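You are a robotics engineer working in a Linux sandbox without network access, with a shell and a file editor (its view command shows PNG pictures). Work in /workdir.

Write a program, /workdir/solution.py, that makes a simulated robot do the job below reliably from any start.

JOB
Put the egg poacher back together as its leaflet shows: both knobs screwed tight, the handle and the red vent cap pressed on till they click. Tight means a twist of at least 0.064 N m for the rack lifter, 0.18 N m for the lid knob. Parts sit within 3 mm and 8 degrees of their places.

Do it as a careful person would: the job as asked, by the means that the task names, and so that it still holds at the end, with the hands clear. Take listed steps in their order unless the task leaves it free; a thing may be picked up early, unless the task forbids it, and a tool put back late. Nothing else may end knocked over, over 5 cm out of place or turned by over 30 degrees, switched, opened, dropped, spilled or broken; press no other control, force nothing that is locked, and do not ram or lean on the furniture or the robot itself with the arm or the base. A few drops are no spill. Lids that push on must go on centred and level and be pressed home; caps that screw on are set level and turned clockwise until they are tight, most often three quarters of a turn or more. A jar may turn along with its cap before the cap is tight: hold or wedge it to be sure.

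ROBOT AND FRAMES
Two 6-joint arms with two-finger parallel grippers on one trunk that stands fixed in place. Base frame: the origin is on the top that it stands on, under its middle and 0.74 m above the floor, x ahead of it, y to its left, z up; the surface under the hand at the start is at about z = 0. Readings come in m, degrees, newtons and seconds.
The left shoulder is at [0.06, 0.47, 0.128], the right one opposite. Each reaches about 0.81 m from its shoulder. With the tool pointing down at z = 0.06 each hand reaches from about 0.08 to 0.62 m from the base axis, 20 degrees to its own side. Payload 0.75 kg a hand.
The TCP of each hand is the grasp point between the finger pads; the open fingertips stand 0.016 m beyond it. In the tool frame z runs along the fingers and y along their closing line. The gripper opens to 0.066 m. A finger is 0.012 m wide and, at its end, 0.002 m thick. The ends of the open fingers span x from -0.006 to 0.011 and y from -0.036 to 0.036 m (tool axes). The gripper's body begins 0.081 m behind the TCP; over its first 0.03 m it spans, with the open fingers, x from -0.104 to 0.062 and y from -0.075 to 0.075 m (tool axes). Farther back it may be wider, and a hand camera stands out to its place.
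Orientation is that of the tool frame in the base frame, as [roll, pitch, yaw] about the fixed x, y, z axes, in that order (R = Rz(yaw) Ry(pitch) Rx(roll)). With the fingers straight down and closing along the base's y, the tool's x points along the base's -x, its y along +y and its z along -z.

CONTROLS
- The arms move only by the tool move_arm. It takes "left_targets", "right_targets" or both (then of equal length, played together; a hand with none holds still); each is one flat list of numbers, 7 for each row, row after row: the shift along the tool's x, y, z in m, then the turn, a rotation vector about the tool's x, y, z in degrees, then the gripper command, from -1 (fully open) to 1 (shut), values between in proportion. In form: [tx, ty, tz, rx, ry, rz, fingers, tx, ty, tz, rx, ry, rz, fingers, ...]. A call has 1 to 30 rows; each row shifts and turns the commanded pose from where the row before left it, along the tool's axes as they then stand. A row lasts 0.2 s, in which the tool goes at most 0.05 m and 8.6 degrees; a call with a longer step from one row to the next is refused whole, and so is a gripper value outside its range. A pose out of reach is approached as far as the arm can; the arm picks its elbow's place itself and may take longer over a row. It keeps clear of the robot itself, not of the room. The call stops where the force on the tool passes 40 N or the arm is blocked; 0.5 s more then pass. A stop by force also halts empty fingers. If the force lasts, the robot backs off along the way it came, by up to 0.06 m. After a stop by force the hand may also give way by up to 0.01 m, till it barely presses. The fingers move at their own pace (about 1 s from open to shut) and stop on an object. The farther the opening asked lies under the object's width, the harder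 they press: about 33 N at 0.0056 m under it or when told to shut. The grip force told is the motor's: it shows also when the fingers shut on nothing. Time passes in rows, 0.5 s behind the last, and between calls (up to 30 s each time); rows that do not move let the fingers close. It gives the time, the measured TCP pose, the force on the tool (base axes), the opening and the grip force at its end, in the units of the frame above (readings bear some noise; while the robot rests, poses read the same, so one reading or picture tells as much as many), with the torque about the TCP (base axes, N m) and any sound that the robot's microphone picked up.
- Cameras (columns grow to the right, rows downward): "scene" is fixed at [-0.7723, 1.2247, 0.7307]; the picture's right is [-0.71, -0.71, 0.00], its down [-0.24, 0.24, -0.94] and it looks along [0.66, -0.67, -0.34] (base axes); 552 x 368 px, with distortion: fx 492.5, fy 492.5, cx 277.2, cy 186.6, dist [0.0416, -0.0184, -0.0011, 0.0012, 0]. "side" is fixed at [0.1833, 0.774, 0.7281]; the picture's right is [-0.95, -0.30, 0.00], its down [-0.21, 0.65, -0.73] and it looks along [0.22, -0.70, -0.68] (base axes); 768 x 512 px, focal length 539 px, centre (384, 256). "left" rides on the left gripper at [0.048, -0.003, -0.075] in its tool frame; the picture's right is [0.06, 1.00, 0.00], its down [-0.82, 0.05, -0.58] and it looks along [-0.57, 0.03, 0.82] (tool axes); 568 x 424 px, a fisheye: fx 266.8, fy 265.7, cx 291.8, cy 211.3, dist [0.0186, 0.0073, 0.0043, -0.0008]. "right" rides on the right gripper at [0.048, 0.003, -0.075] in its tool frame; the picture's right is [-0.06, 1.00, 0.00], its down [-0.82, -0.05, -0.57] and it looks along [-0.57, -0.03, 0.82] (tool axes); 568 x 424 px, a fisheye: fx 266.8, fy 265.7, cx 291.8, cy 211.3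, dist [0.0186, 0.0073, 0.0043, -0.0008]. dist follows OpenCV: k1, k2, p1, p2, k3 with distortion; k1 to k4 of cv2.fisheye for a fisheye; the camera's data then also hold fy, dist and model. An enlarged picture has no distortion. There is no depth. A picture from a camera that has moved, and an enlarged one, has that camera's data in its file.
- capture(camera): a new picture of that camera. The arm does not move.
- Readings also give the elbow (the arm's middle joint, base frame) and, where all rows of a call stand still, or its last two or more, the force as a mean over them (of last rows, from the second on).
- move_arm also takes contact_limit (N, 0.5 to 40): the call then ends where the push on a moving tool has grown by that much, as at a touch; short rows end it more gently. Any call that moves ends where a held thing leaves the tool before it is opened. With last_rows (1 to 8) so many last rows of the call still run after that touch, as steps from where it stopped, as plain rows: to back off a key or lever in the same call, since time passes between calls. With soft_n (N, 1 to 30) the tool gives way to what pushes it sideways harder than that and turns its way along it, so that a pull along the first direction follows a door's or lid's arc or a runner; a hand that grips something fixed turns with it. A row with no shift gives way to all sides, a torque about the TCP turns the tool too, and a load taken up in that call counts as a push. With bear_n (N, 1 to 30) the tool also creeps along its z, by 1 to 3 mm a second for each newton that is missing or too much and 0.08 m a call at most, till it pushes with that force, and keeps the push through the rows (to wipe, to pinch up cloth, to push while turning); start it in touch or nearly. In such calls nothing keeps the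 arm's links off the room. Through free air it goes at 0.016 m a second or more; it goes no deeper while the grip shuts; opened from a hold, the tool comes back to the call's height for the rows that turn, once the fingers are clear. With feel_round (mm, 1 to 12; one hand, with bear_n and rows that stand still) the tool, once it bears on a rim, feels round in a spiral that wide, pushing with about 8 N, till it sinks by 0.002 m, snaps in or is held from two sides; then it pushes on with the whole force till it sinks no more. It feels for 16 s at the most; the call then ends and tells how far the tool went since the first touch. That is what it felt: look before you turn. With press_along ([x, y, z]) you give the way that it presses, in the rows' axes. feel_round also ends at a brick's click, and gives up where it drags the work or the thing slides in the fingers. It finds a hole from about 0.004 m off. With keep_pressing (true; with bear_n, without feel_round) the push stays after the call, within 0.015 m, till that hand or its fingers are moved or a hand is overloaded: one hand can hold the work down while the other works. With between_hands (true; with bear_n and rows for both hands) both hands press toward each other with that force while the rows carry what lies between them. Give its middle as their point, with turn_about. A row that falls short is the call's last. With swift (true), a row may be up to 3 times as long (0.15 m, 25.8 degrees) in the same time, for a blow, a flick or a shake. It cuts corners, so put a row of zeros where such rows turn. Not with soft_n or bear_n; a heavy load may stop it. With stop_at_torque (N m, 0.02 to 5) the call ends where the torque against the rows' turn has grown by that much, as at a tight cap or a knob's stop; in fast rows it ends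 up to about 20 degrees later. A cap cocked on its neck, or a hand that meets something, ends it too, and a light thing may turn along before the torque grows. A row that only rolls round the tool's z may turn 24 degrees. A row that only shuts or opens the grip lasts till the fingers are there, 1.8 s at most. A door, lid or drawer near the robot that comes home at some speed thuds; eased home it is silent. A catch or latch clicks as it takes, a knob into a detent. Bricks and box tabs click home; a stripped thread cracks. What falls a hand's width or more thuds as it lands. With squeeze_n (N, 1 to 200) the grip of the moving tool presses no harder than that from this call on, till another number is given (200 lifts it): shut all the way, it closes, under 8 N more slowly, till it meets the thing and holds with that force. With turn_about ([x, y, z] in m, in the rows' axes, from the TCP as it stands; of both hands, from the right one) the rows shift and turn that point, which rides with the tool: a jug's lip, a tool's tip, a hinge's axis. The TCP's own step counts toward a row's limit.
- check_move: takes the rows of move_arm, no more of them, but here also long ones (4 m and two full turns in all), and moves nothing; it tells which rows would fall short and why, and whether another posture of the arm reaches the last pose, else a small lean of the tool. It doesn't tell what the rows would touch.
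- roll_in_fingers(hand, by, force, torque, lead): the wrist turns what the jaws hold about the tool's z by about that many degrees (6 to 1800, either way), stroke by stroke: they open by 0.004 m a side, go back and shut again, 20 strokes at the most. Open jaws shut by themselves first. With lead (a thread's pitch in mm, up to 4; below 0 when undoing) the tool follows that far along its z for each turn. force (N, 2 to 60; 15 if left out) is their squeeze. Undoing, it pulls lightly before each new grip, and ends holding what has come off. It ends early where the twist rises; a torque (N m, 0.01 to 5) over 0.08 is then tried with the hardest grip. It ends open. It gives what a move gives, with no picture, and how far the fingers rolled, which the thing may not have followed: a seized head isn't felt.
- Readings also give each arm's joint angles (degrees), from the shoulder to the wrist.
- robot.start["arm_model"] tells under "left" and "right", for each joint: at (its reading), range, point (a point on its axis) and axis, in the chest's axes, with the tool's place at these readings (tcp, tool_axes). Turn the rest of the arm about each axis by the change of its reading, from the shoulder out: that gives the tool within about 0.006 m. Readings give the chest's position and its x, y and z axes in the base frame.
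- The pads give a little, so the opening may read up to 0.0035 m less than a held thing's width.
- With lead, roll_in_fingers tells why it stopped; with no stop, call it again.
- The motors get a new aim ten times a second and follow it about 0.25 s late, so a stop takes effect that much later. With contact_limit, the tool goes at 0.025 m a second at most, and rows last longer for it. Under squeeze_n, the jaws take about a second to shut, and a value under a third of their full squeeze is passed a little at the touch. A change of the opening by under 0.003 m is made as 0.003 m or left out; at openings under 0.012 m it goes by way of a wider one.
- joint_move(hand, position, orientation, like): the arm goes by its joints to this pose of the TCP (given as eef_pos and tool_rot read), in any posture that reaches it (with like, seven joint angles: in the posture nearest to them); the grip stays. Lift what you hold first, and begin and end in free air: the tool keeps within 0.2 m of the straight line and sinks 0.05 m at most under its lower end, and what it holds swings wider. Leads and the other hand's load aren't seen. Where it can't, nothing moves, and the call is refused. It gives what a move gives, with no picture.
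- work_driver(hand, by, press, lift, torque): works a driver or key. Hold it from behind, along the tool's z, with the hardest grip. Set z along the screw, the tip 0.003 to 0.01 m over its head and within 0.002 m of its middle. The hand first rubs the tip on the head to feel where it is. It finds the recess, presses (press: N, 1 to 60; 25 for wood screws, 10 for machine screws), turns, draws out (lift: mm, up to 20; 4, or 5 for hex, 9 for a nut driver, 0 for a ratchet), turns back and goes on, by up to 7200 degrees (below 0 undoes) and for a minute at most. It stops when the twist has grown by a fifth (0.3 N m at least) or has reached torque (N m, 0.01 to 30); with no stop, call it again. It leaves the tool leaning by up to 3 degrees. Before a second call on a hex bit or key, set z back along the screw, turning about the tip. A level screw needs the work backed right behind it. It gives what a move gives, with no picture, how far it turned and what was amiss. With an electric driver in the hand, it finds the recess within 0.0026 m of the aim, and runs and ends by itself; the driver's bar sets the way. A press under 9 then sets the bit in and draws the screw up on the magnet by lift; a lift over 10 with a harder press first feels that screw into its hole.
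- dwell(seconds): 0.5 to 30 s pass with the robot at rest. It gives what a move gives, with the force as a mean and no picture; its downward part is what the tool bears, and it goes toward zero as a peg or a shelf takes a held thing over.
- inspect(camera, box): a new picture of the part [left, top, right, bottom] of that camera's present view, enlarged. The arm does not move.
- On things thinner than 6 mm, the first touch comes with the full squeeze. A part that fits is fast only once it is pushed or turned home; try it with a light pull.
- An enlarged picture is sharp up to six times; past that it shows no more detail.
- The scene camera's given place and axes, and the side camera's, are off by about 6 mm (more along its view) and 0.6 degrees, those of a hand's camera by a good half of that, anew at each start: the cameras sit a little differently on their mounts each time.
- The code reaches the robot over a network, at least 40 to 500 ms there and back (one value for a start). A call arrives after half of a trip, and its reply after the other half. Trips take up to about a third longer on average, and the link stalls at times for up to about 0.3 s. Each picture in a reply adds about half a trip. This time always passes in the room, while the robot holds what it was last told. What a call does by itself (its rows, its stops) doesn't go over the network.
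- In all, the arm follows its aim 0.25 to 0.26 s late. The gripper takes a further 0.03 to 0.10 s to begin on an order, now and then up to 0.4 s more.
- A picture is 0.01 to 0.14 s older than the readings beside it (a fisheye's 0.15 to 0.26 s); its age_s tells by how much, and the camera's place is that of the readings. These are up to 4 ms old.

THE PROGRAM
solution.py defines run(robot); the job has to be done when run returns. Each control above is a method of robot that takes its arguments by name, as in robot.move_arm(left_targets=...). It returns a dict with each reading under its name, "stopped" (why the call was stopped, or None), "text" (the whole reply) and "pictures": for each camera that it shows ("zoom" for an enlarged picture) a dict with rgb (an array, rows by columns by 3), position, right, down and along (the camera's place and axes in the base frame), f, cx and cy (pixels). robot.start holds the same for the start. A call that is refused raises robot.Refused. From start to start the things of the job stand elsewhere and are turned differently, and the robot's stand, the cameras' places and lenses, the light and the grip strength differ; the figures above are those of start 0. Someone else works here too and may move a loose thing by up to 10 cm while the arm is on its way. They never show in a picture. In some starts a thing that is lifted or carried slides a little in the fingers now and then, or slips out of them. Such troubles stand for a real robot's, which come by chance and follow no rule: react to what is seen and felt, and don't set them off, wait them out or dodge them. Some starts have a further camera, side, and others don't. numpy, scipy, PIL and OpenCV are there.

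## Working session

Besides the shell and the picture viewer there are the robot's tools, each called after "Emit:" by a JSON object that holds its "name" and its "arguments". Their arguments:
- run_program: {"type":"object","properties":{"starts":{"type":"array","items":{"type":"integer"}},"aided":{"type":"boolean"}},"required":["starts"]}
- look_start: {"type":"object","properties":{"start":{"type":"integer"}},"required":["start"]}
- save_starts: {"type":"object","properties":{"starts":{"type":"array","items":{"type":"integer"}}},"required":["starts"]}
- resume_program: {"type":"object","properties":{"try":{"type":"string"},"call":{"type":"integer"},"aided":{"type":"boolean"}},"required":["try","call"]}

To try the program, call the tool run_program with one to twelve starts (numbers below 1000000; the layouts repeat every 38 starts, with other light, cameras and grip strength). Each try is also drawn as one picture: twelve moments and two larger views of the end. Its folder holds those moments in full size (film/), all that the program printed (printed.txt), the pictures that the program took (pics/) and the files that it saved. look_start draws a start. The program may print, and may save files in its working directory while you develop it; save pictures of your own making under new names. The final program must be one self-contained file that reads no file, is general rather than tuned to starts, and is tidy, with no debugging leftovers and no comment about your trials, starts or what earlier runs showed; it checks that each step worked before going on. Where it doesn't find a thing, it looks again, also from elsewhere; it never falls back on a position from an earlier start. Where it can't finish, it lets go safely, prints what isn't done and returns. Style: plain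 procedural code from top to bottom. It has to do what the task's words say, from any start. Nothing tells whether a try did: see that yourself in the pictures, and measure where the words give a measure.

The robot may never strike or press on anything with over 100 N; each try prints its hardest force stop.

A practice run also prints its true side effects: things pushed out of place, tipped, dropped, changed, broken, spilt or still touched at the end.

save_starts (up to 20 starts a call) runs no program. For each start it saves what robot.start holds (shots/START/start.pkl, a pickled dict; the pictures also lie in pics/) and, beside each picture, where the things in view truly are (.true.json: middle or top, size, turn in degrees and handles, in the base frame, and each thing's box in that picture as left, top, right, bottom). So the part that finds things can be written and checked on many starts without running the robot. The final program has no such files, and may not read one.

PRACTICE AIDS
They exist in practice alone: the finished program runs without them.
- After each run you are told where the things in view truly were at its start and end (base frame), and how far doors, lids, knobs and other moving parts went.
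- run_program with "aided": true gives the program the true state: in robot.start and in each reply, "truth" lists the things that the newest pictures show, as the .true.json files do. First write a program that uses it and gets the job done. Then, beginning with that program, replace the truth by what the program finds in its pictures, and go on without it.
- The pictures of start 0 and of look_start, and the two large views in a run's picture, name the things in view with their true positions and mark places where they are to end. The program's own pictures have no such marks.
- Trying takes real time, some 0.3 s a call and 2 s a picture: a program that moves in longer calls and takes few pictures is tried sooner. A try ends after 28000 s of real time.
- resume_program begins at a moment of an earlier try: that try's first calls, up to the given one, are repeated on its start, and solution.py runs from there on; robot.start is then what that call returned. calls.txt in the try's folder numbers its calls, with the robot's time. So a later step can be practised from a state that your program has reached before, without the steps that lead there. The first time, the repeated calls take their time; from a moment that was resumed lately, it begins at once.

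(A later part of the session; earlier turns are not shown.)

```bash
    rows = ([(np.eye(4), 1)] + [(spin(angle / count), 1)] * count + [(shift(0, 0, -3 * MM), loose_grip)]
            + [(spin(-angle / back), loose_grip)] * back)
    if play(hand, rows, bear_n=force, stop_at_torque=twist):
        return False
    reason = state.reply["stopped"]
    state.arm[hand].grip = 1
    relax(hand)
    set_fingers(hand, HEAD[thing.kind][1] + 0.013)
    if "torque" not in reason:
        raise Trouble(f"the hand was stopped: {reason}")
    return True


def come_over(thing):
    """Brings the right hand over a knob and looks where that stands."""
    hand, base = "right", thing.base
    out = place_of(thing.pose) - SHOULDER[hand]
    take_turn(hand)
    set_fingers(hand, FULL_OPENING)
    travel(hand, tool_at(place_of(thing.pose) + [0, 0, 0.065] - 0.02 * heading(bearing(out)), bearing(out)))
    if refit(thing, [look_at(hand, middle_of(thing), 0.045)], side=3 * MM, height=0.5 * MM) < 0.4:
        raise Trouble(f"the {thing.kind} is not on the {base.kind}")
    move(hand, tool_at(place_of(thing.pose) + [0, 0, 0.05], bearing(out)), tries=1)
    set_fingers(hand, HEAD[thing.kind][1] + 0.013)


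def screw_down(thing):
    """Turns a knob till a slow, firm turn meets the twist that it needs."""
    how = FITS[thing.kind]
    come_over(thing)
    lowest = (thing.base.pose @ how.seat)[2, 3]
    for _ in range(16):
        stand_over(thing, -STROKE / 2)
        if stroke(thing, STROKE, 15 * DEG, 5, 0.8 * how.twist):
            stand_over(thing, -30 * DEG)
            if stroke(thing, 50 * DEG, 2 * DEG, 12, how.twist):
                thing.pose[2, 3] = lowest
                rise("right", 0.035)
                return True
        thing.pose[2, 3] = max(thing.pose[2, 3] - 0.7 * MM, lowest)
    raise Trouble(f"the {thing.kind} does not get tight")


def square_up(thing):
    """Looks how a knob's base is turned to the pan; if it is off, lifts it by the knob and turns it."""
    hand, base, pan = "right", thing.base, the("pan")
    examine(base, hand)
    off = wrap(yaw_of(base.pose) - yaw_of(pan.pose), np.pi / 2 if base.kind == "rack" else 2 * np.pi)
    if abs(off) < 3 * DEG:
        return True
    off = np.clip(off, -STROKE, STROKE)
    come_over(thing)
    stand_over(thing, -off / 2)
    set_fingers(hand, 0)
    start = tool(hand)
    for _ in range(8):
        if tool(hand)[2, 3] < start[2, 3] + 1.5 * MM:
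            nudge(hand, np.array([0, 0, 2.5 * MM]))
    roll_to(hand, wrist_roll(hand) + off, 5 * DEG)
    set_pose(base, base.pose @ spin(-off))
    sink_to(hand, start @ spin(off), short=0.5 * MM, most=8)
    relax(hand)
    set_fingers(hand, HEAD[thing.kind][1] + 0.013)
    rise(hand, 0.035)
    return False


def screw_on(kind):
    install(kind)
    persist(f"tightening the {kind}", screw_down, the(kind))
    persist(f"squaring the {FITS[kind].base}", square_up, the(kind))


# ---------------------------------------------------------------- the job

def install_cups():
    """The cups nearest to the right arm go into the holes farthest from the left one."""
    seats = [spin(yaw) @ FITS["cup"].seat for yaw in ANY_YAW[3::6]]
    seats.sort(key=lambda seat: -norm(place_of(the("rack").pose @ seat) - SHOULDER["left"]))
    for seat in seats:
        install("cup", min(loose("cup"), key=lambda cup: norm(middle_of(cup) - SHOULDER["right"])), seat)


def install_rack():
    examine(the("pan"), "right")
    install("rack")


def install_handle():
    persist("bringing the pan into reach", place_pan)
    install("handle")
    examine(the("rack"), "right")


def install_lid():
    examine(the("pan"), "left")
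    install("lid")


STEPS = [("finding the parts", lambda: find_all(calibrate())), ("the rack", install_rack), ("the handle", install_handle),
         ("the cups", install_cups), ("the rack lifter", lambda: screw_on("lifter")), ("the lid", install_lid),
         ("the vent cap", lambda: install("cap")), ("the finger guard", lambda: install("guard")),
         ("the lid knob", lambda: screw_on("knob"))]


def run(robot):
    begin(robot)
    for done, (name, step) in enumerate(STEPS):
        try:
            step()
        except Trouble as trouble:
            print(f"Stopped: {trouble}. Not done: {', '.join(name for name, _ in STEPS[done:])}.")
            break
    else:
        print("The egg poacher is put together.")
    if state.working:
        travel(state.working, survey_pose(state.working, *SURVEY[-1]))
EOF
cat > devlog.py <<'EOF'


# ---- development only
import pickle, time, sys, os, traceback
np.set_printoptions(suppress=True,linewidth=220,precision=1)
_log=open('log.txt','w')
def log(*a):
    print(f"[{state.reply['time']:.0f}]",*a,file=_log); _log.flush()
def P(pose): return f"{place_of(pose)/MM} tilt{tilt_onto(pose[:3,2]*np.sign(pose[2,2]))[:2]/DEG} yaw{yaw_of(pose if pose[2,2]>0 else pose@DOWN)/DEG:.1f}{'' if pose[2,2]>0 else 'v'}"
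def H(hand):
    r=state.reply; return f"{P(tool(hand))} F{r[hand+'_wrist_force']} T{r[hand+'_torque']} w{r[hand+'_width']} {r.get('stopped') or ''}"
def slim(v):
    d=dict(vars(v)); [d.pop(k,0) for k in ('image','free','heights')]; d['rgb']=cv2.imencode('.png',v.rgb)[1]; return d
_n=[0]
def overlay(view,items):
    im=view.rgb.copy()
    for c in cv2.findContours(view.free.astype(np.uint8),cv2.RETR_LIST,cv2.CHAIN_APPROX_NONE)[0]: cv2.polylines(im,[c],True,(0,120,255),1)
    for shape,T in items:
        uv=to_pixels(view,apply(T,outline(shape,T)[0]))
        for u,v in uv[is_free(view,uv)]: cv2.circle(im,(int(u*16),int(v*16)),10,(255,0,255),-1,cv2.LINE_AA,4)
    return im
def snap(name,view,thing=None):
    items=[(s,inverse(view.camera)@o.pose) for s,o in layers_of(thing)] if thing else []
    _n[0]+=1; cv2.imwrite(f'{_n[0]:03d}_{name}.jpg',overlay(view,items)[...,::-1]); return _n[0]
def frozen(): return pickle.loads(pickle.dumps({k:v for k,v in vars(state).items() if k not in('robot','reply','arm')}))
def keep(name,thing,views,before,**more):
    pickle.dump(dict(state=before,index=state.things.index(thing) if thing in state.things else None,views=[slim(v) for v in views],arm={h:(a.offsets,a.mount,a.read_mount) for h,a in state.arm.items()},truth=_last.get('truth'),**more),open(f'{_n[0]:03d}_{name}.pkl','wb'))
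_last={}
def wrap_fn(name):
    def deco(f):
        g=globals()[name]; globals()[name]=lambda *a,**k: f(g,*a,**k)
    return deco
@wrap_fn('refit')
def _(g,thing,views,**k):
    old=thing.pose; b=frozen(); s=g(thing,views,**k); n=snap('fit_'+thing.kind,views[0],thing); keep('fit_'+thing.kind,thing,views,b,k=k)
    log(f'#{n} refit',thing.kind,f'{s:.2f}',(place_of(thing.pose)-place_of(old))/MM,'->',P(thing.pose)); return s
@wrap_fn('work_out_pose')
def _(g,thing,views):
    old=thing.pose; b=frozen(); t=time.time(); _last['yaw']=None; s=g(thing,views)
    for v in views: n=snap('exam_'+thing.kind,v,thing)
    keep('exam_'+thing.kind,thing,views,b)
    log(f'#{n} exam',thing.kind,f'{s:.2f}','key',_last['yaw'],(place_of(thing.pose)-place_of(old))/MM,'->',P(thing.pose),f'{time.time()-t:.0f}s'); return s
@wrap_fn('find_yaw')
def _(g,*a): s=g(*a); _last['yaw']=round(float(s),2); return s
@wrap_fn('find_all')
def _(g,views):
    keep('survey',None,views,frozen()); g(views)
    for t in state.things: log('found',t.kind,P(t.pose))
@wrap_fn('calibrate_joints')
def _(g,*a):
    r=g(*a); log('calibration',round(r[0],2),{h:(r[1][h][0]/DEG).round(1).tolist() for h in HANDS},P(r[2])); return r
@wrap_fn('ranked_candidates')
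def _(g,kind,views,without=None):
    r=g(kind,views,without)
    if without:
        for v in views[:3]: n=snap('seek_'+kind,v)
        keep('seek_'+kind,without,views,frozen()); log(f'#{n} SEEK',kind,[(round(float(s),2),(place_of(p)/MM).round().tolist()) for s,p in r])
    return r
@wrap_fn('look_at')
def _(g,*a): _last['v']=g(*a); return _last['v']
@wrap_fn('fit')
def _(g,*a): r=g(*a); _last['share']=r[1]; return r
@wrap_fn('refit_held')
def _(g,hand):
    old=state.in_hand; thing=state.load; p=apply(inverse(old),state.grasp.on_tool); b=frozen()
    try: g(hand)
    finally:
        n=snap('held_'+thing.kind,_last['v'],thing); keep('held_'+thing.kind,thing,[_last['v']],b)
        log(f'#{n} held',thing.kind,f"{_last['share']:.2f}",(apply(state.in_hand,p)-apply(old,p))/MM,rotation_vector(state.in_hand@inverse(old))/DEG,'w',opening(hand))
@wrap_fn('pick')
def _(g,thing,way):
    log('PICK',thing.kind,way.hand,f'cost {way.cost:.1f} w{way.grasp.width}',P(way.start@way.grasp.pose),'=>',P(way.goal@way.grasp.pose)); g(thing,way)
@wrap_fn('sink_to')
def _(g,hand,goal,**k):
    n=state.robot.n; r=g(hand,goal,**k); log('  sink',r,state.robot.n-n,'calls, lacks',correction(hand,goal)[0]/MM,'F',state.reply[hand+'_wrist_force']); return r
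@wrap_fn('stroke')
def _(g,thing,*a):
    z=tool('right')[:3,3]/MM; r=g(thing,*a); log('  stroke',r,'from',z,round(wrist_roll('right')/DEG),H('right')); return r
@wrap_fn('free_the_hand')
def _(g):
    log('TROUBLE',sys.exc_info()[1],H(state.working)); snap('trouble',look(state.working)); g()
@wrap_fn('drag_pan')
def _(g,goal): log('DRAG',(place_of(goal)-place_of(the('pan').pose))/MM); g(goal)
@wrap_fn('make_way')
def _(g,thing,shared): log('MAKE WAY',thing.kind,shared); g(thing,shared)
class Counted:
    def __init__(s,r,n=0): s.r=r; s.n=n; s.start=r.start; s.Refused=r.Refused
    def __getattr__(s,k):
        def f(**a):
            out=getattr(s.r,k)(**a); s.n+=1
            if k in('capture','inspect'): _last['truth']=out.get('truth')
            else:
                extra=[l for l in out.get('text','').split('\n') if l and not l.startswith(('left_','right_','chest','time','right joints','left joints'))]
                if extra: print('   call',s.n,{x:y for x,y in a.items() if 'targets' not in x and x!='press_along'},'|',' / '.join(extra).replace('; the commanded pose is now the measured one',''),file=_log)
            return out
        return f
def checkpoint(name):
    state.reply=state.robot.move_arm(right_targets=[0,0,0,0,0,0,state.arm['right'].grip])
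    d={k:v for k,v in vars(state).items() if k not in('robot','reply')}; d['n']=state.robot.n
    pickle.dump(d,open(f'cp_{name}.pkl','wb')); log('CHECKPOINT',name,'call',state.robot.n)
def restore(robot,f):
    d=pickle.load(open('/workdir/runs/'+f,'rb')); state.robot=Counted(robot,d.pop('n')); vars(state).update(d); state.reply=robot.start
class _P:
    def __getattr__(s,k): return getattr(_pickle,k)
    def dumps(s,o): return _pickle.dumps(_plain(o))
    def dump(s,o,f): return _pickle.dump(_plain(o),f)
import pickle as _pickle
def _plain(o): return o
_run=run
_begin=begin
RESUME=None
def run(robot):
    global begin
    steps=list(STEPS)
    def wrapped(k,f):
        def step():
            t=time.time(); log('=== STEP',k,steps[k][0]); f(); checkpoint(k+1); log(f'    real {time.time()-t:.0f}s')
        return step
    STEPS[:]=[(n,wrapped(k,f)) for k,(n,f) in enumerate(steps)]
    if RESUME:
        STEPS[:]=STEPS[RESUME[1]:RESUME[2]]; begin=lambda r: restore(r,f'{RESUME[0]}/cp_{RESUME[1]}.pkl'); 
    else: begin=lambda r: _begin(Counted(r))
    try: _run(robot)
    except Exception: print(traceback.format_exc(),file=_log); _log.flush(); raise
EOF
python3 - <<'EOF'
p='/workdir/devlog.py'; s=open(p).read()
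i=s.index('class _P:'); j=s.index('_run=run')
open(p,'w').write(s[:i]+s[j:])
# parts are plain namespaces told apart by a serial number
p='/workdir/src/25_shapes.py'; s=open(p).read()
s=s.replace('''class Thing:
    """A part; its base is the part that it has been fitted to."""

    def __init__(self, kind, pose):
        self.kind, self.pose, self.base = kind, pose, None
''','''def make_thing(kind, pose):
    """A part; its base is the part that it has been fitted to."""
    return SimpleNamespace(number=next(SERIAL), kind=kind, pose=pose, base=None)


def among(thing, things):
    return any(thing is other for other in things)
''').replace("number=next(SERIAL), ","").replace("if thing not in without and thing is not state.load","if not among(thing, [*without, state.load])")
open(p,'w').write(s)
import glob
for p in glob.glob('/workdir/src/*.py'):
    s=open(p).read(); t=s.replace('Thing(','make_thing(').replace("if thing in in_the_way(goal)[1]:","if among(thing, in_the_way(goal)[1]):")
    if t!=s: open(p,'w').write(t)
p='/workdir/devlog.py'; s=open(p).read()
s=s.replace("index=state.things.index(thing) if thing in state.things else None","index=next((i for i,t in enumerate(state.things) if t is thing),None)")
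open(p,'w').write(s)
EOF
./build.sh devlog.py; python3 -m pyflakes core.py 2>/dev/null | head
cat > tmp/p1.py <<'EOF'
from dev import *
for s,V in surveys():
    if s not in (27,14,9): continue
    find_all(V); print('start',s)
    t=time.time(); g=pan_goal(); state.reserved,b=in_the_way(g); print(' goal',place_of(g)/MM,[x.kind for x in b],round(time.time()-t,1))
    for th in state.things:
        t=time.time(); vs=vantages(nearest_hand(middle_of(th)),th,.17+.3*RADIUS[th.kind],2); t1=time.time()-t
        if th.kind=='pan': continue
        t=time.time(); w=ways_to_pick(th); t2=time.time()-t; t=time.time(); a=way_aside(th,w)
        print('  ',th.kind,place_of(th.pose)/MM,[round(yaw_of(v@DOWN)/DEG) for v in vs],len(w),w and (w[0].hand,round(w[0].cost,1)),a and place_of(a.goal)/MM,round(t1,1),round(t2,1),round(time.time()-t,1))
EOF
./py tmp/p1.py
```

```text
start 9
 goal [402.2  -41.98  12.54] ['knob'] 0.3
   lid [411.15 198.68  12.45] [-45, 45] 132 ('left', np.float64(0.0)) [410. 210.  12.] 0.0 0.0 0.1
   rack [ 275.28 -300.66   12.61] [105, -30] 123 ('right', np.float64(0.0)) [ 260. -315.   12.] 0.0 0.0 0.1
   cup [130.99  -7.21   0.55] [75, 165] 150 ('left', np.float64(0.0)) [110. 135.   0.] 0.0 0.0 0.1
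   cup [236.48 -42.28  12.53] [60, 150] 252 ('right', np.float64(0.0)) [245.  45.  12.] 0.0 0.0 0.1
   cup [236.53 160.83  12.35] [-60, -150] 156 ('left', np.float64(0.4)) [230. 165.  12.] 0.0 0.0 0.1
   cup [207.22 308.89  10.8 ] [-75, 15] 138 ('left', np.float64(0.0)) [230. 285.  12.] 0.0 0.0 0.1
   cap [287.24 354.58   9.8 ] [-60, 30] 8 ('left', np.float64(0.0)) [290. 360.  12.] 0.0 0.1 0.0
   handle [ 481.08 -314.     12.36] [15, 105] 38 ('right', np.float64(0.4)) [ 440. -405.   12.] 0.0 0.0 0.1
   guard [ 206.12 -130.65   12.51] [60, 150] 10 ('right', np.float64(0.0)) [ 215. -150.   12.] 0.0 0.0 0.0
   lifter [ 112.22 -178.6    -1.01] [30, 135] 15 ('right', np.float64(0.0)) [ 110. -180.    0.] 0.0 0.1 0.0
   knob [ 424.01 -270.9    13.52] [30, -60] 9 ('right', np.float64(0.0)) [ 485. -180.   12.] 0.0 0.1 0.0
start 14
 goal [378.8  -24.27  11.38] ['knob'] 0.3
   rack [ 266.36 -250.39   11.11] [-15, 105] 131 ('right', np.float64(0.0)) [ 245. -300.   12.] 0.0 0.0 0.1
   lid [412.63 338.44  10.99] [-15, -105] 131 ('left', np.float64(0.0)) [395. 345.  12.] 0.0 0.0 0.1
   cup [111.75  87.73   0.35] [-75, -165] 130 ('left', np.float64(0.1)) [110. 135.   0.] 0.0 0.0 0.1
   cup [221.41 216.47   9.13] [-60, 30] 127 ('left', np.float64(0.4)) [215. 210.  12.] 0.0 0.0 0.1
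   cup [222.95   8.82   8.79] [-75, -165] 260 ('right', np.float64(0.0)) [215.  30.  12.] 0.0 0.0 0.1
   cup [138.29 320.54   0.87] [-15, -105] 116 ('left', np.float64(1.6)) [110. 225.   0.] 0.0 0.0 0.1
   cap [269.49 468.9   -1.04] [-60, 30] 9 ('left', np.float64(6.2)) [260. 315.  12.] 0.0 0.1 0.0
   handle [ 464.69 -338.38   12.4 ] [15, 105] 34 ('right', np.float64(0.5)) [ 440. -345.   12.] 0.0 0.0 0.1
   lifter [ 189.43 -132.5     9.95] [60, 150] 16 ('right', np.float64(0.0)) [ 200. -105.   12.] 0.0 0.1 0.0
   guard [ 80.35 -46.15   1.35] [90, 180] 8 ('left', np.float64(1.4)) [ 110. -135.    0.] 0.0 0.0 0.0
   knob [ 401.73 -180.53   11.24] [45, -45] 9 ('right', np.float64(0.0)) [ 470. -180.   12.] 0.0 0.0 0.0
start 27
 goal [380.5  -25.49  10.9 ] [] 0.3
   rack [ 268.14 -249.45   12.04] [105, -15] 130 ('right', np.float64(0.0)) [ 245. -300.   12.] 0.0 0.0 0.1
   lid [401.77 251.39  12.  ] [-30, -120] 131 ('left', np.float64(0.0)) [395. 255.  12.] 0.0 0.0 0.1
   cup [113.15 102.12   0.26] [-75, -165] 135 ('left', np.float64(0.3)) [110. 135.   0.] 0.0 0.0 0.1
   cup [227.03   8.44  10.02] [-75, -165] 254 ('right', np.float64(0.0)) [230.  90.  12.] 0.0 0.0 0.1
   cup [226.93 213.43  11.58] [-60, 30] 128 ('left', np.float64(0.4)) [230. 195.  12.] 0.0 0.0 0.1
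   cup [130.26 322.4    1.9 ] [-120, -15] 110 ('left', np.float64(1.4)) [110. 225.   0.] 0.0 0.0 0.1
   cap [430.56 384.59  10.91] [-15, 75] 9 ('left', np.float64(0.0)) [425. 405.  12.] 0.0 0.0 0.0
   handle [ 413.08 -229.58   11.83] [30, 120] 38 ('right', np.float64(0.2)) [ 440. -345.   12.] 0.0 0.0 0.1
   guard [197.21 -80.67  12.  ] [75, 165] 12 ('right', np.float64(0.0)) [ 125. -120.    0.] 0.0 0.0 0.0
   lifter [ 257.61 -109.17   13.15] [60, -30] 17 ('right', np.float64(0.0)) [ 140. -150.    0.] 0.0 0.1 0.0
   knob [ 478.86 -206.02   12.3 ] [30, -60] 9 ('right', np.float64(0.2)) [ 485. -210.   12.] 0.0 0.0 0.0
```

```bash
cd /workdir; ls; wc -l src/*.py devlog.py; cat build.sh
```

```text
build.sh
core.py
dev.py
devlog.py
lib0.py
mont.py
old
pics
plot.py
py
runs
shots
show.sh
solution.py
src
start0
tmp
vis0.py
  146 src/10_head.py
  124 src/20_motion.py
  186 src/25_shapes.py
  233 src/30_vision.py
   90 src/40_calib.py
  189 src/45_find.py
  149 src/50_plan.py
  212 src/60_handle.py
  327 src/70_steps.py
  118 devlog.py
 1774 total
#!/bin/bash
cd /workdir; cat src/*.py > core.py; cat core.py "$@" > solution.py; python3 -c "import ast;ast.parse(open('solution.py').read())"
```

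```bash
cd /workdir; cat src/10_head.py src/20_motion.py src/25_shapes.py
```

```text
"""Assembles the egg poacher in the order of its leaflet.

Lengths are in m and angles in radians.  A pose is a 4 x 4 matrix.  The arms' readings are
corrected by a calibration made at the start, so all poses here are true base-frame poses.
"""
from types import SimpleNamespace

import cv2
import numpy as np
from scipy.spatial.transform import Rotation

MM = 0.001
DEG = np.pi / 180
HANDS = ("right", "left")
SHOULDER = {"left": np.array([0.06, 0.47, 0.128]), "right": np.array([0.06, -0.47, 0.128])}
UPPER_ARM, FOREARM, WRIST_TO_TCP = 0.30585, 0.3, 0.1998
FULL_OPENING = 0.066
TIP = 0.016                     # the fingertips lie this far beyond the TCP

state = SimpleNamespace()


class Trouble(Exception):
    """A step did not work; the message says what was found."""


# ---------------------------------------------------------------- poses and kinematics

def shift(x, y=0.0, z=0.0):
    pose = np.eye(4)
    pose[:3, 3] = x if np.ndim(x) else (x, y, z)
    return pose


def turn(x, y=0.0, z=0.0):
    """The pose of a rotation vector."""
    pose = np.eye(4)
    pose[:3, :3] = cv2.Rodrigues(np.array(x if np.ndim(x) else (x, y, z), float))[0]
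    return pose


def spin(angle):
    return turn(0, 0, angle)


def inverse(pose):
    return np.linalg.inv(pose)


def place_of(pose):
    return pose[:3, 3].copy()


def apply(pose, points):
    return np.asarray(points) @ pose[:3, :3].T + pose[:3, 3]


def rotation_vector(pose):
    return Rotation.from_matrix(pose[:3, :3]).as_rotvec()


def wrap(angle, period=2 * np.pi):
    return (angle + period / 2) % period - period / 2


def bearing(vector):
    return np.arctan2(vector[1], vector[0])


def heading(angle):
    return np.array([np.cos(angle), np.sin(angle), 0.0])


def norm(vector):
    return np.linalg.norm(vector, axis=-1)


def tilt_onto(axis):
    """The rotation vector that takes +z to this unit vector by the shortest way."""
    side = np.array([-axis[1], axis[0], 0.0])
    if norm(side) < 1e-9:
        return np.array([0.0, 0.0 if axis[2] > 0 else np.pi, 0.0])
    return side / norm(side) * np.arctan2(norm(side), axis[2])


def tilt_of(pose):
    return norm(tilt_onto(pose[:3, 2]))


def yaw_of(pose):
    return bearing((turn(-tilt_onto(pose[:3, 2])) @ pose)[:3, 0])


def levelled(pose):
    return shift(place_of(pose)) @ spin(yaw_of(pose))


DOWN = turn(0, np.pi, 0)


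def tool_at(place, yaw, lean=0.0):
    """Fingers down, the camera looking toward yaw; lean swings the fingertips that way."""
    return shift(place) @ spin(yaw) @ turn(0, -lean, 0) @ DOWN


def forward(hand, q):
    return (shift(SHOULDER[hand]) @ spin(q[0]) @ turn(0, q[1], 0) @ shift(0, 0, UPPER_ARM)
            @ turn(0, q[2], 0) @ shift(0, 0, FOREARM) @ spin(q[3]) @ turn(0, q[4], 0)
            @ spin(q[5]) @ shift(0, 0, WRIST_TO_TCP))


def wrist_from_shoulder(hand, pose):
    return place_of(pose) - WRIST_TO_TCP * pose[:3, 2] - SHOULDER[hand]


def joints_for(hand, pose):
    wrist = wrist_from_shoulder(hand, pose)
    span = np.clip(norm(wrist), 0.05, UPPER_ARM + FOREARM - 1e-5)
    lift = np.arccos((UPPER_ARM ** 2 + span ** 2 - FOREARM ** 2) / (2 * UPPER_ARM * span))
    elbow = np.arccos((span ** 2 - UPPER_ARM ** 2 - FOREARM ** 2) / (2 * UPPER_ARM * FOREARM))
    shoulder = np.arctan2(norm(wrist[:2]), wrist[2]) - lift
    rest = (spin(bearing(wrist)) @ turn(0, shoulder + elbow, 0)).T @ pose
    return np.array([bearing(wrist), shoulder, elbow, bearing(rest[:3, 2]),
                     np.arccos(np.clip(rest[2, 2], -1, 1)), np.arctan2(rest[2, 1], -rest[2, 0])])


def with_offsets(hand, pose, offsets):
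    """Where the tool gets to from this pose if each joint turns on by its offset."""
    q = joints_for(hand, pose)
    return forward(hand, q + offsets) @ inverse(forward(hand, q)) @ pose


def read_pose(reply, hand):
    pose = shift(reply[hand + "_eef_pos"])
    pose[:3, :3] = Rotation.from_euler("xyz", reply[hand + "_tool_rot"], degrees=True).as_matrix()
    return pose


def tool(hand):
    return with_offsets(hand, read_pose(state.reply, hand), state.arm[hand].offsets)


def opening(hand):
    return state.reply[hand + "_width"]


# ---------------------------------------------------------------- moving

def play(hand, rows, **options):
    """Plays rows of a pose step (tool axes) and a gripper command; tells whether all of them ran."""
    rows = [[*step[:3, 3], *rotation_vector(step) / DEG, grip] for step, grip in rows]
    for start in range(0, len(rows), 30):
        flat = [float(value) for row in rows[start:start + 30] for value in row]
        state.reply = state.robot.move_arm(**{hand + "_targets": flat}, **options)
        state.heard += str(state.reply.get("heard") or "")
        if state.load and opening(hand) < max(state.grasp.width - 6 * MM, 1 * MM):
            lost, state.load = state.load, None
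            set_pose(lost, tool(hand) @ state.in_hand)
            raise Trouble(f"the {lost.kind} slipped out of the fingers")
        if state.reply["stopped"]:
            return False
    return True


def send(hand, steps, **options):
    return play(hand, [(step, state.arm[hand].grip) for step in steps], **options)


def polar(hand, pose):
    """A pose as bearing, distance and height from the shoulder, lean and wrist roll."""
    out = place_of(pose) - SHOULDER[hand]
    local = spin(-bearing(out)) @ pose @ DOWN
    return np.array([bearing(out), norm(out[:2]), out[2], *tilt_onto(local[:3, 2])[:2], yaw_of(local)])


def from_polar(hand, p):
    return (shift(SHOULDER[hand]) @ spin(p[0]) @ shift(p[1], 0, p[2])
            @ turn(p[3], p[4], 0) @ spin(p[5]) @ DOWN)


def steps_to(hand, goal, pace):
    """The steps to a pose; they swing round the shoulder and never cross the wrist's stop."""
    a = polar(hand, read_pose(state.reply, hand))
    b = polar(hand, with_offsets(hand, goal, -state.arm[hand].offsets))
    d = b - a
    length = norm(np.array([d[0] * max(a[1], b[1]), d[1], d[2]]))
    angle = norm(np.array([d[3], d[4], abs(d[0] + d[5])])) + abs(d[0]) * norm(b[3:5])
    count = int(max(length / pace, angle / (7.5 * DEG))) + 1
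    path = [from_polar(hand, a + d * k / count) for k in range(count + 1)]
    return [inverse(here) @ there for here, there in zip(path, path[1:])]


def move(hand, goal, within=5 * MM, pace=0.04, tries=4):
    """Goes to a pose, making up for the joints' friction till the tool is near enough."""
    for _ in range(tries):
        if not send(hand, steps_to(hand, goal, pace)):
            raise Trouble(f"the {hand} arm was stopped: {state.reply['stopped']}")
        miss = inverse(goal) @ tool(hand)
        if norm(place_of(miss)) < within and norm(rotation_vector(miss)) < 1.5 * DEG:
            break


def nudge(hand, by, rotate=(0, 0, 0), rows=1, **options):
    """Shifts and turns the tool a little (base axes); tells whether that ran to its end."""
    axes = tool(hand)[:3, :3].T
    step = shift(axes @ by / rows) @ turn(axes @ rotate / rows)
    return send(hand, [step] * rows, **options)


def grip_for(width):
    return max(1 - 2 * width / FULL_OPENING, -1.0)


def set_fingers(hand, width):
    state.arm[hand].grip = grip_for(width)
    send(hand, [np.eye(4)] * 2)


def correction(hand, goal):
    """The shift and the turn (base axes) that the tool lacks to this pose."""
    now = tool(hand)
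    return place_of(goal) - place_of(now), rotation_vector(goal @ inverse(now))


def centre_on(hand, goal, within=0.5 * MM, tries=6):
    """Brings the tool onto the vertical through the goal; its height may drift."""
    for _ in range(tries):
        by, rotate = correction(hand, goal)
        if norm(by[:2]) < within and norm(rotate) < 1.2 * DEG:
            break
        nudge(hand, by * [0.7, 0.7, 0], 0.4 * rotate)


def sink_to(hand, goal, short=1.2 * MM, most=25):
    """Lowers the tool to the goal in small corrected steps; tells whether it got that low."""
    stuck = 0.0
    for _ in range(most):
        by, rotate = correction(hand, goal)
        if by[2] > -short:
            return True
        if stuck > 0.016:
            return False
        drop = min(0.012, max(2 * MM, -0.5 * by[2]))
        if not nudge(hand, by * [0.6, 0.6, 0] - [0, 0, drop], 0.3 * rotate, rows=2):
            return False
        sunk = correction(hand, goal)[0][2] - by[2]
        stuck = stuck + drop - sunk if sunk < 0.3 * drop else 0.0
    return False


def relax(hand):
    """Takes back the push that the soft arm has stored, so that it stays put when it lets go."""
    for _ in range(5):
        push = state.reply[hand + "_wrist_force"][2]
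        if push < 2.0:
            break
        nudge(hand, np.array([0, 0, min(0.65 * MM * push, 0.012)]))


def wrist_roll(hand):
    return joints_for(hand, read_pose(state.reply, hand))[5]


def roll_to(hand, angle, pace, **options):
    """Rolls the wrist alone; clockwise from above is toward larger angles."""
    way = angle - wrist_roll(hand)
    count = int(abs(way) / pace) + 1
    return send(hand, [spin(way / count)] * count, **options)


# ---------------------------------------------------------------- what things look like (in mm)

DARK = -np.ones(3) / np.sqrt(3)
REDDISH = np.array([1.0, -1.0, 0.0])
TEAL = np.array([-1.0, 0.5, 0.5])
ANY_YAW = np.arange(24) * 15 * DEG


def round_solid(*rings, sides=36, at=(0, 0)):
    """The convex solid round circles given as (radius, height)."""
    angle = np.arange(sides) * 2 * np.pi / sides
    return MM * np.vstack([np.c_[at[0] + r * np.cos(angle), at[1] + r * np.sin(angle),
                                 np.full(sides, z)] for r, z in rings])


def box_solid(xs, ys, zs):
    return MM * np.array([(x, y, z) for x in xs for y in ys for z in zs], float)


def rounded_box(x, y, z, radius):
    corners = []
    for up in np.linspace(0, np.pi / 2, 4):
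        for side in np.linspace(0, np.pi / 2, 4):
            a, b, c = radius * (1 - np.r_[np.cos(up) * heading(side)[:2], np.sin(up)])
            corners.append(box_solid((a - x, x - a), (b - y, y - b), (c, z - c)))
    return np.vstack(corners)


def circle(radius, height, count, at=(0, 0), facing=1):
    """An edge as points and tangents, and whether it shows from above (1) or below (-1)."""
    angle = np.arange(count) * 2 * np.pi / count
    return (round_solid((radius, height), sides=count, at=at),
            np.c_[-np.sin(angle), np.cos(angle), np.zeros(count)], facing)


def polyline(corners, spacing, facing=1):
    points, tangents = [], []
    for a, b in zip(np.array(corners[:-1], float), np.array(corners[1:], float)):
        count = max(1, round(norm(b - a) / spacing))
        points += [a + (b - a) * (k + 0.5) / count for k in range(count)]
        tangents += [(b - a) / norm(b - a)] * count
    return MM * np.array(points), np.array(tangents), facing


def make_shape(solids=(), lines=(), tint=None, spacing=1.0, faint=0.12):
    """Convex solids that give the outline, further edges, and the colour inside the outline."""
    return SimpleNamespace(solids=solids, lines=lines, tint=tint, spacing=spacing * MM, faint=faint)


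def finger_solids(width):
    tip = [(9.0, -0.1, 16), (9.0, 1.6, 16), (-1.2, -0.1, 16), (-1.2, 1.6, 16),
           (19.7, 27, -40), (19.7, 0, -40), (-23, 0, -40), (-23, 27, -40)]
    root = box_solid((-45, 21), (6, 70), (-62, -27))
    return [(solid + [0, width / 2, 0]) * [1, side, 1]
            for solid in (MM * np.array(tip), root) for side in (1, -1)]


def fingertip_shape(width):
    corners = np.array([(13.9, 13.3, -10), (8.95, 1.53, 16), (8.95, -0.13, 16), (-1.15, -0.13, 16),
                        (-10.25, 2.44, -10)]) + [0, width / MM / 2, 0]
    return make_shape(lines=[polyline(corners * [1, side, 1], 1.0, 0) for side in (1, -1)], faint=0.2)


BOARD_TOP = 0.012
BOARD = make_shape([box_solid((-175, 175), (-440, 440), (0, 12))], tint=REDDISH, spacing=8, faint=0.06)
HOLES = [(35.35 * a, 35.35 * b) for a, b in ((1, 1), (-1, 1), (-1, -1), (1, -1))]

# A part's frame has its origin at its foot, on its axis.
SHAPES = {
    "pan": make_shape(lines=[circle(98, 58, 200), circle(95, 58, 200)]),
    "rack": make_shape([round_solid((3, 8), (3, 18), (2.1, 19))], [circle(92.8, 8, 200)], spacing=0.5),
    "lid": make_shape([round_solid((3, 23), (3, 39), (2.1, 40))],
                      [circle(99.1, 9, 200), circle(88.1, 11, 200)], spacing=0.5),
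    "cup": make_shape([round_solid((21, 0), (29, 25.7), sides=48), round_solid((34.6, 25.7), (34.6, 27), sides=60)],
                      [circle(28.3, 27, 100)], TEAL, 1.5),
    "handle": make_shape([rounded_box(74.4, 11.8, 17.6, 3.8)], tint=DARK, spacing=1.5),
    "lifter": make_shape([round_solid((6.9, 0), (6.9, 12)), round_solid((10.4, 12), (10.4, 22), (9, 24.3))],
                         tint=DARK, spacing=0.7),
    "knob": make_shape([round_solid((10.5, 0), (10.5, 11)),
                        round_solid((10.5, 11), (18.6, 16.6), (18.6, 25.8), (15.7, 29.3))], tint=DARK),
    "guard": make_shape([round_solid((22, 0), (22, 8), sides=60)], [circle(3.6, 8, 24)], DARK),
    "cap": make_shape([round_solid((7.4, 0), (7.4, 14.4))], [circle(3.2, 0, 30, facing=-1)], REDDISH, 0.7),
}

# What shows how a part is turned about its axis.
KEYS = {
    "pan": make_shape([box_solid((110, 126), (-2.5, 2.5), (36, 48))],
                      [polyline([(101, -12, 35.6), (131, -12, 35.6), (131, 12, 35.6), (101, 12, 35.6)], 0.7)]),
    "rack": make_shape(lines=[circle(30.6, 8, 80, at) for at in HOLES]),
    "lid": make_shape([round_solid((3, 24.6), (3, 31), (2, 32.5), at=(0, 46))], [circle(6, 24.6, 50, (0, 46))],
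                      spacing=0.5),
    "cup": make_shape([box_solid((30.6, 33.5), (-7, 7), (27, 43))]),
    "handle": make_shape(lines=[polyline([(x, y, 17.6) for x, y in ((-69, -3), (-52, -3), (-52, 3), (-69, 3), (-69, -3))], 0.7),
                                circle(3.8, 17.6, 34, (61.6, 0))]),
}
KEY_YAWS = {"pan": np.arange(0, 360, 2.5), "rack": np.arange(0, 90, 5), "lid": np.arange(0, 360, 4),
            "cup": np.arange(0, 360, 8), "handle": np.array([0, 180])}

# The room that a part takes, as convex solids.
BULK = {kind: [*shape.solids, *KEYS.get(kind, make_shape()).solids] for kind, shape in SHAPES.items()}
BULK["pan"] += [round_solid((96, 0), (96, 2)), box_solid((98, 131), (-12, 12), (30, 36))]
BULK["pan"] += [apply(spin(yaw), box_solid((95, 98), (-13, 13), (0, 58))) for yaw in ANY_YAW]
BULK["rack"] += [round_solid((93, 0), (93, 8))]
BULK["lid"] += [round_solid((r, 0), (r, z)) for r, z in ((99, 11), (80, 16), (65, 20), (50, 22))]
POINTS = {kind: np.vstack(solids) for kind, solids in BULK.items()}
MIDDLE = {kind: np.array([0, 0, points[:, 2].max() / 2]) for kind, points in POINTS.items()}
RADIUS = {kind: norm(points - MIDDLE[kind]).max() for kind, points in POINTS.items()}
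STEEL = ("pan", "lid", "rack")
ROUND = ("lifter", "knob", "guard", "cap")


# ---------------------------------------------------------------- the things on the table

CELL = 0.002
CORNER = np.array([-0.15, -0.65])


def make_thing(kind, pose):
    """A part; its base is the part that it has been fitted to."""
    return SimpleNamespace(kind=kind, pose=pose, base=None)


def among(thing, things):
    return any(thing is other for other in things)


def the(kind):
    return next(thing for thing in state.things if thing.kind == kind)


def loose(kind=None):
    return [thing for thing in state.things
            if thing.base is None and thing.kind != "pan" and kind in (None, thing.kind)]


def fitted_to(base):
    return [thing for thing in state.things if thing.base is base]


def middle_of(thing):
    return apply(thing.pose, MIDDLE[thing.kind])


def set_pose(thing, pose):
    """Notes where a part is now; what is fitted to it goes along."""
    for other in fitted_to(thing):
        set_pose(other, pose @ inverse(thing.pose) @ other.pose)
    thing.pose = pose


def cells_of(points):
    return (np.asarray(points)[..., :2] - CORNER) / CELL


def height_map(without=(), margin=0.0, extra=()):
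    """How high the board, the robot's feet, the leaflets and the parts stand, widened by the margin."""
    heights = np.zeros((650, 450), np.float32)
    solids = [apply(thing.pose, solid) for thing in [*state.things, *extra]
              if not among(thing, [*without, state.load]) for solid in BULK[thing.kind]]
    solids += [round_solid((42, 100)), round_solid((20, 900)), apply(state.board, BOARD.solids[0])]
    solids += [round_solid((95, 60), at=place[:2] / MM) for place in SHOULDER.values()]
    solids += [apply(state.board, box_solid((x, 500), (-500, 500), (2 * (x - 185),))) for x in range(200, 320, 10)]
    for solid in sorted(solids, key=lambda solid: solid[:, 2].max()):
        border = cv2.convexHull(np.round(cells_of(solid)).astype(np.int32))
        cv2.fillConvexPoly(heights, border, float(solid[:, 2].max()))
    return cv2.dilate(heights, disc(margin / CELL))


def disc(radius):
    size = 2 * round(radius) + 1
    return cv2.getStructuringElement(cv2.MORPH_ELLIPSE, (size, size))


def height_at(heights, points):
    u, v = np.moveaxis(np.round(cells_of(points)).astype(int), -1, 0)
    return heights[np.clip(v, 0, heights.shape[0] - 1), np.clip(u, 0, heights.shape[1] - 1)]


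def in_sight(heights, eye, points):
    """Which points nothing hides from this eye."""
    way = (eye - points) / norm(eye - points)[:, None]
    steps = MM * np.r_[4:40:3, 40:120:5][:, None]
    ray = points[:, None] + steps * way[:, None]
    return (ray[..., 2] > height_at(heights, ray) - 1.5 * MM).all(1)
```

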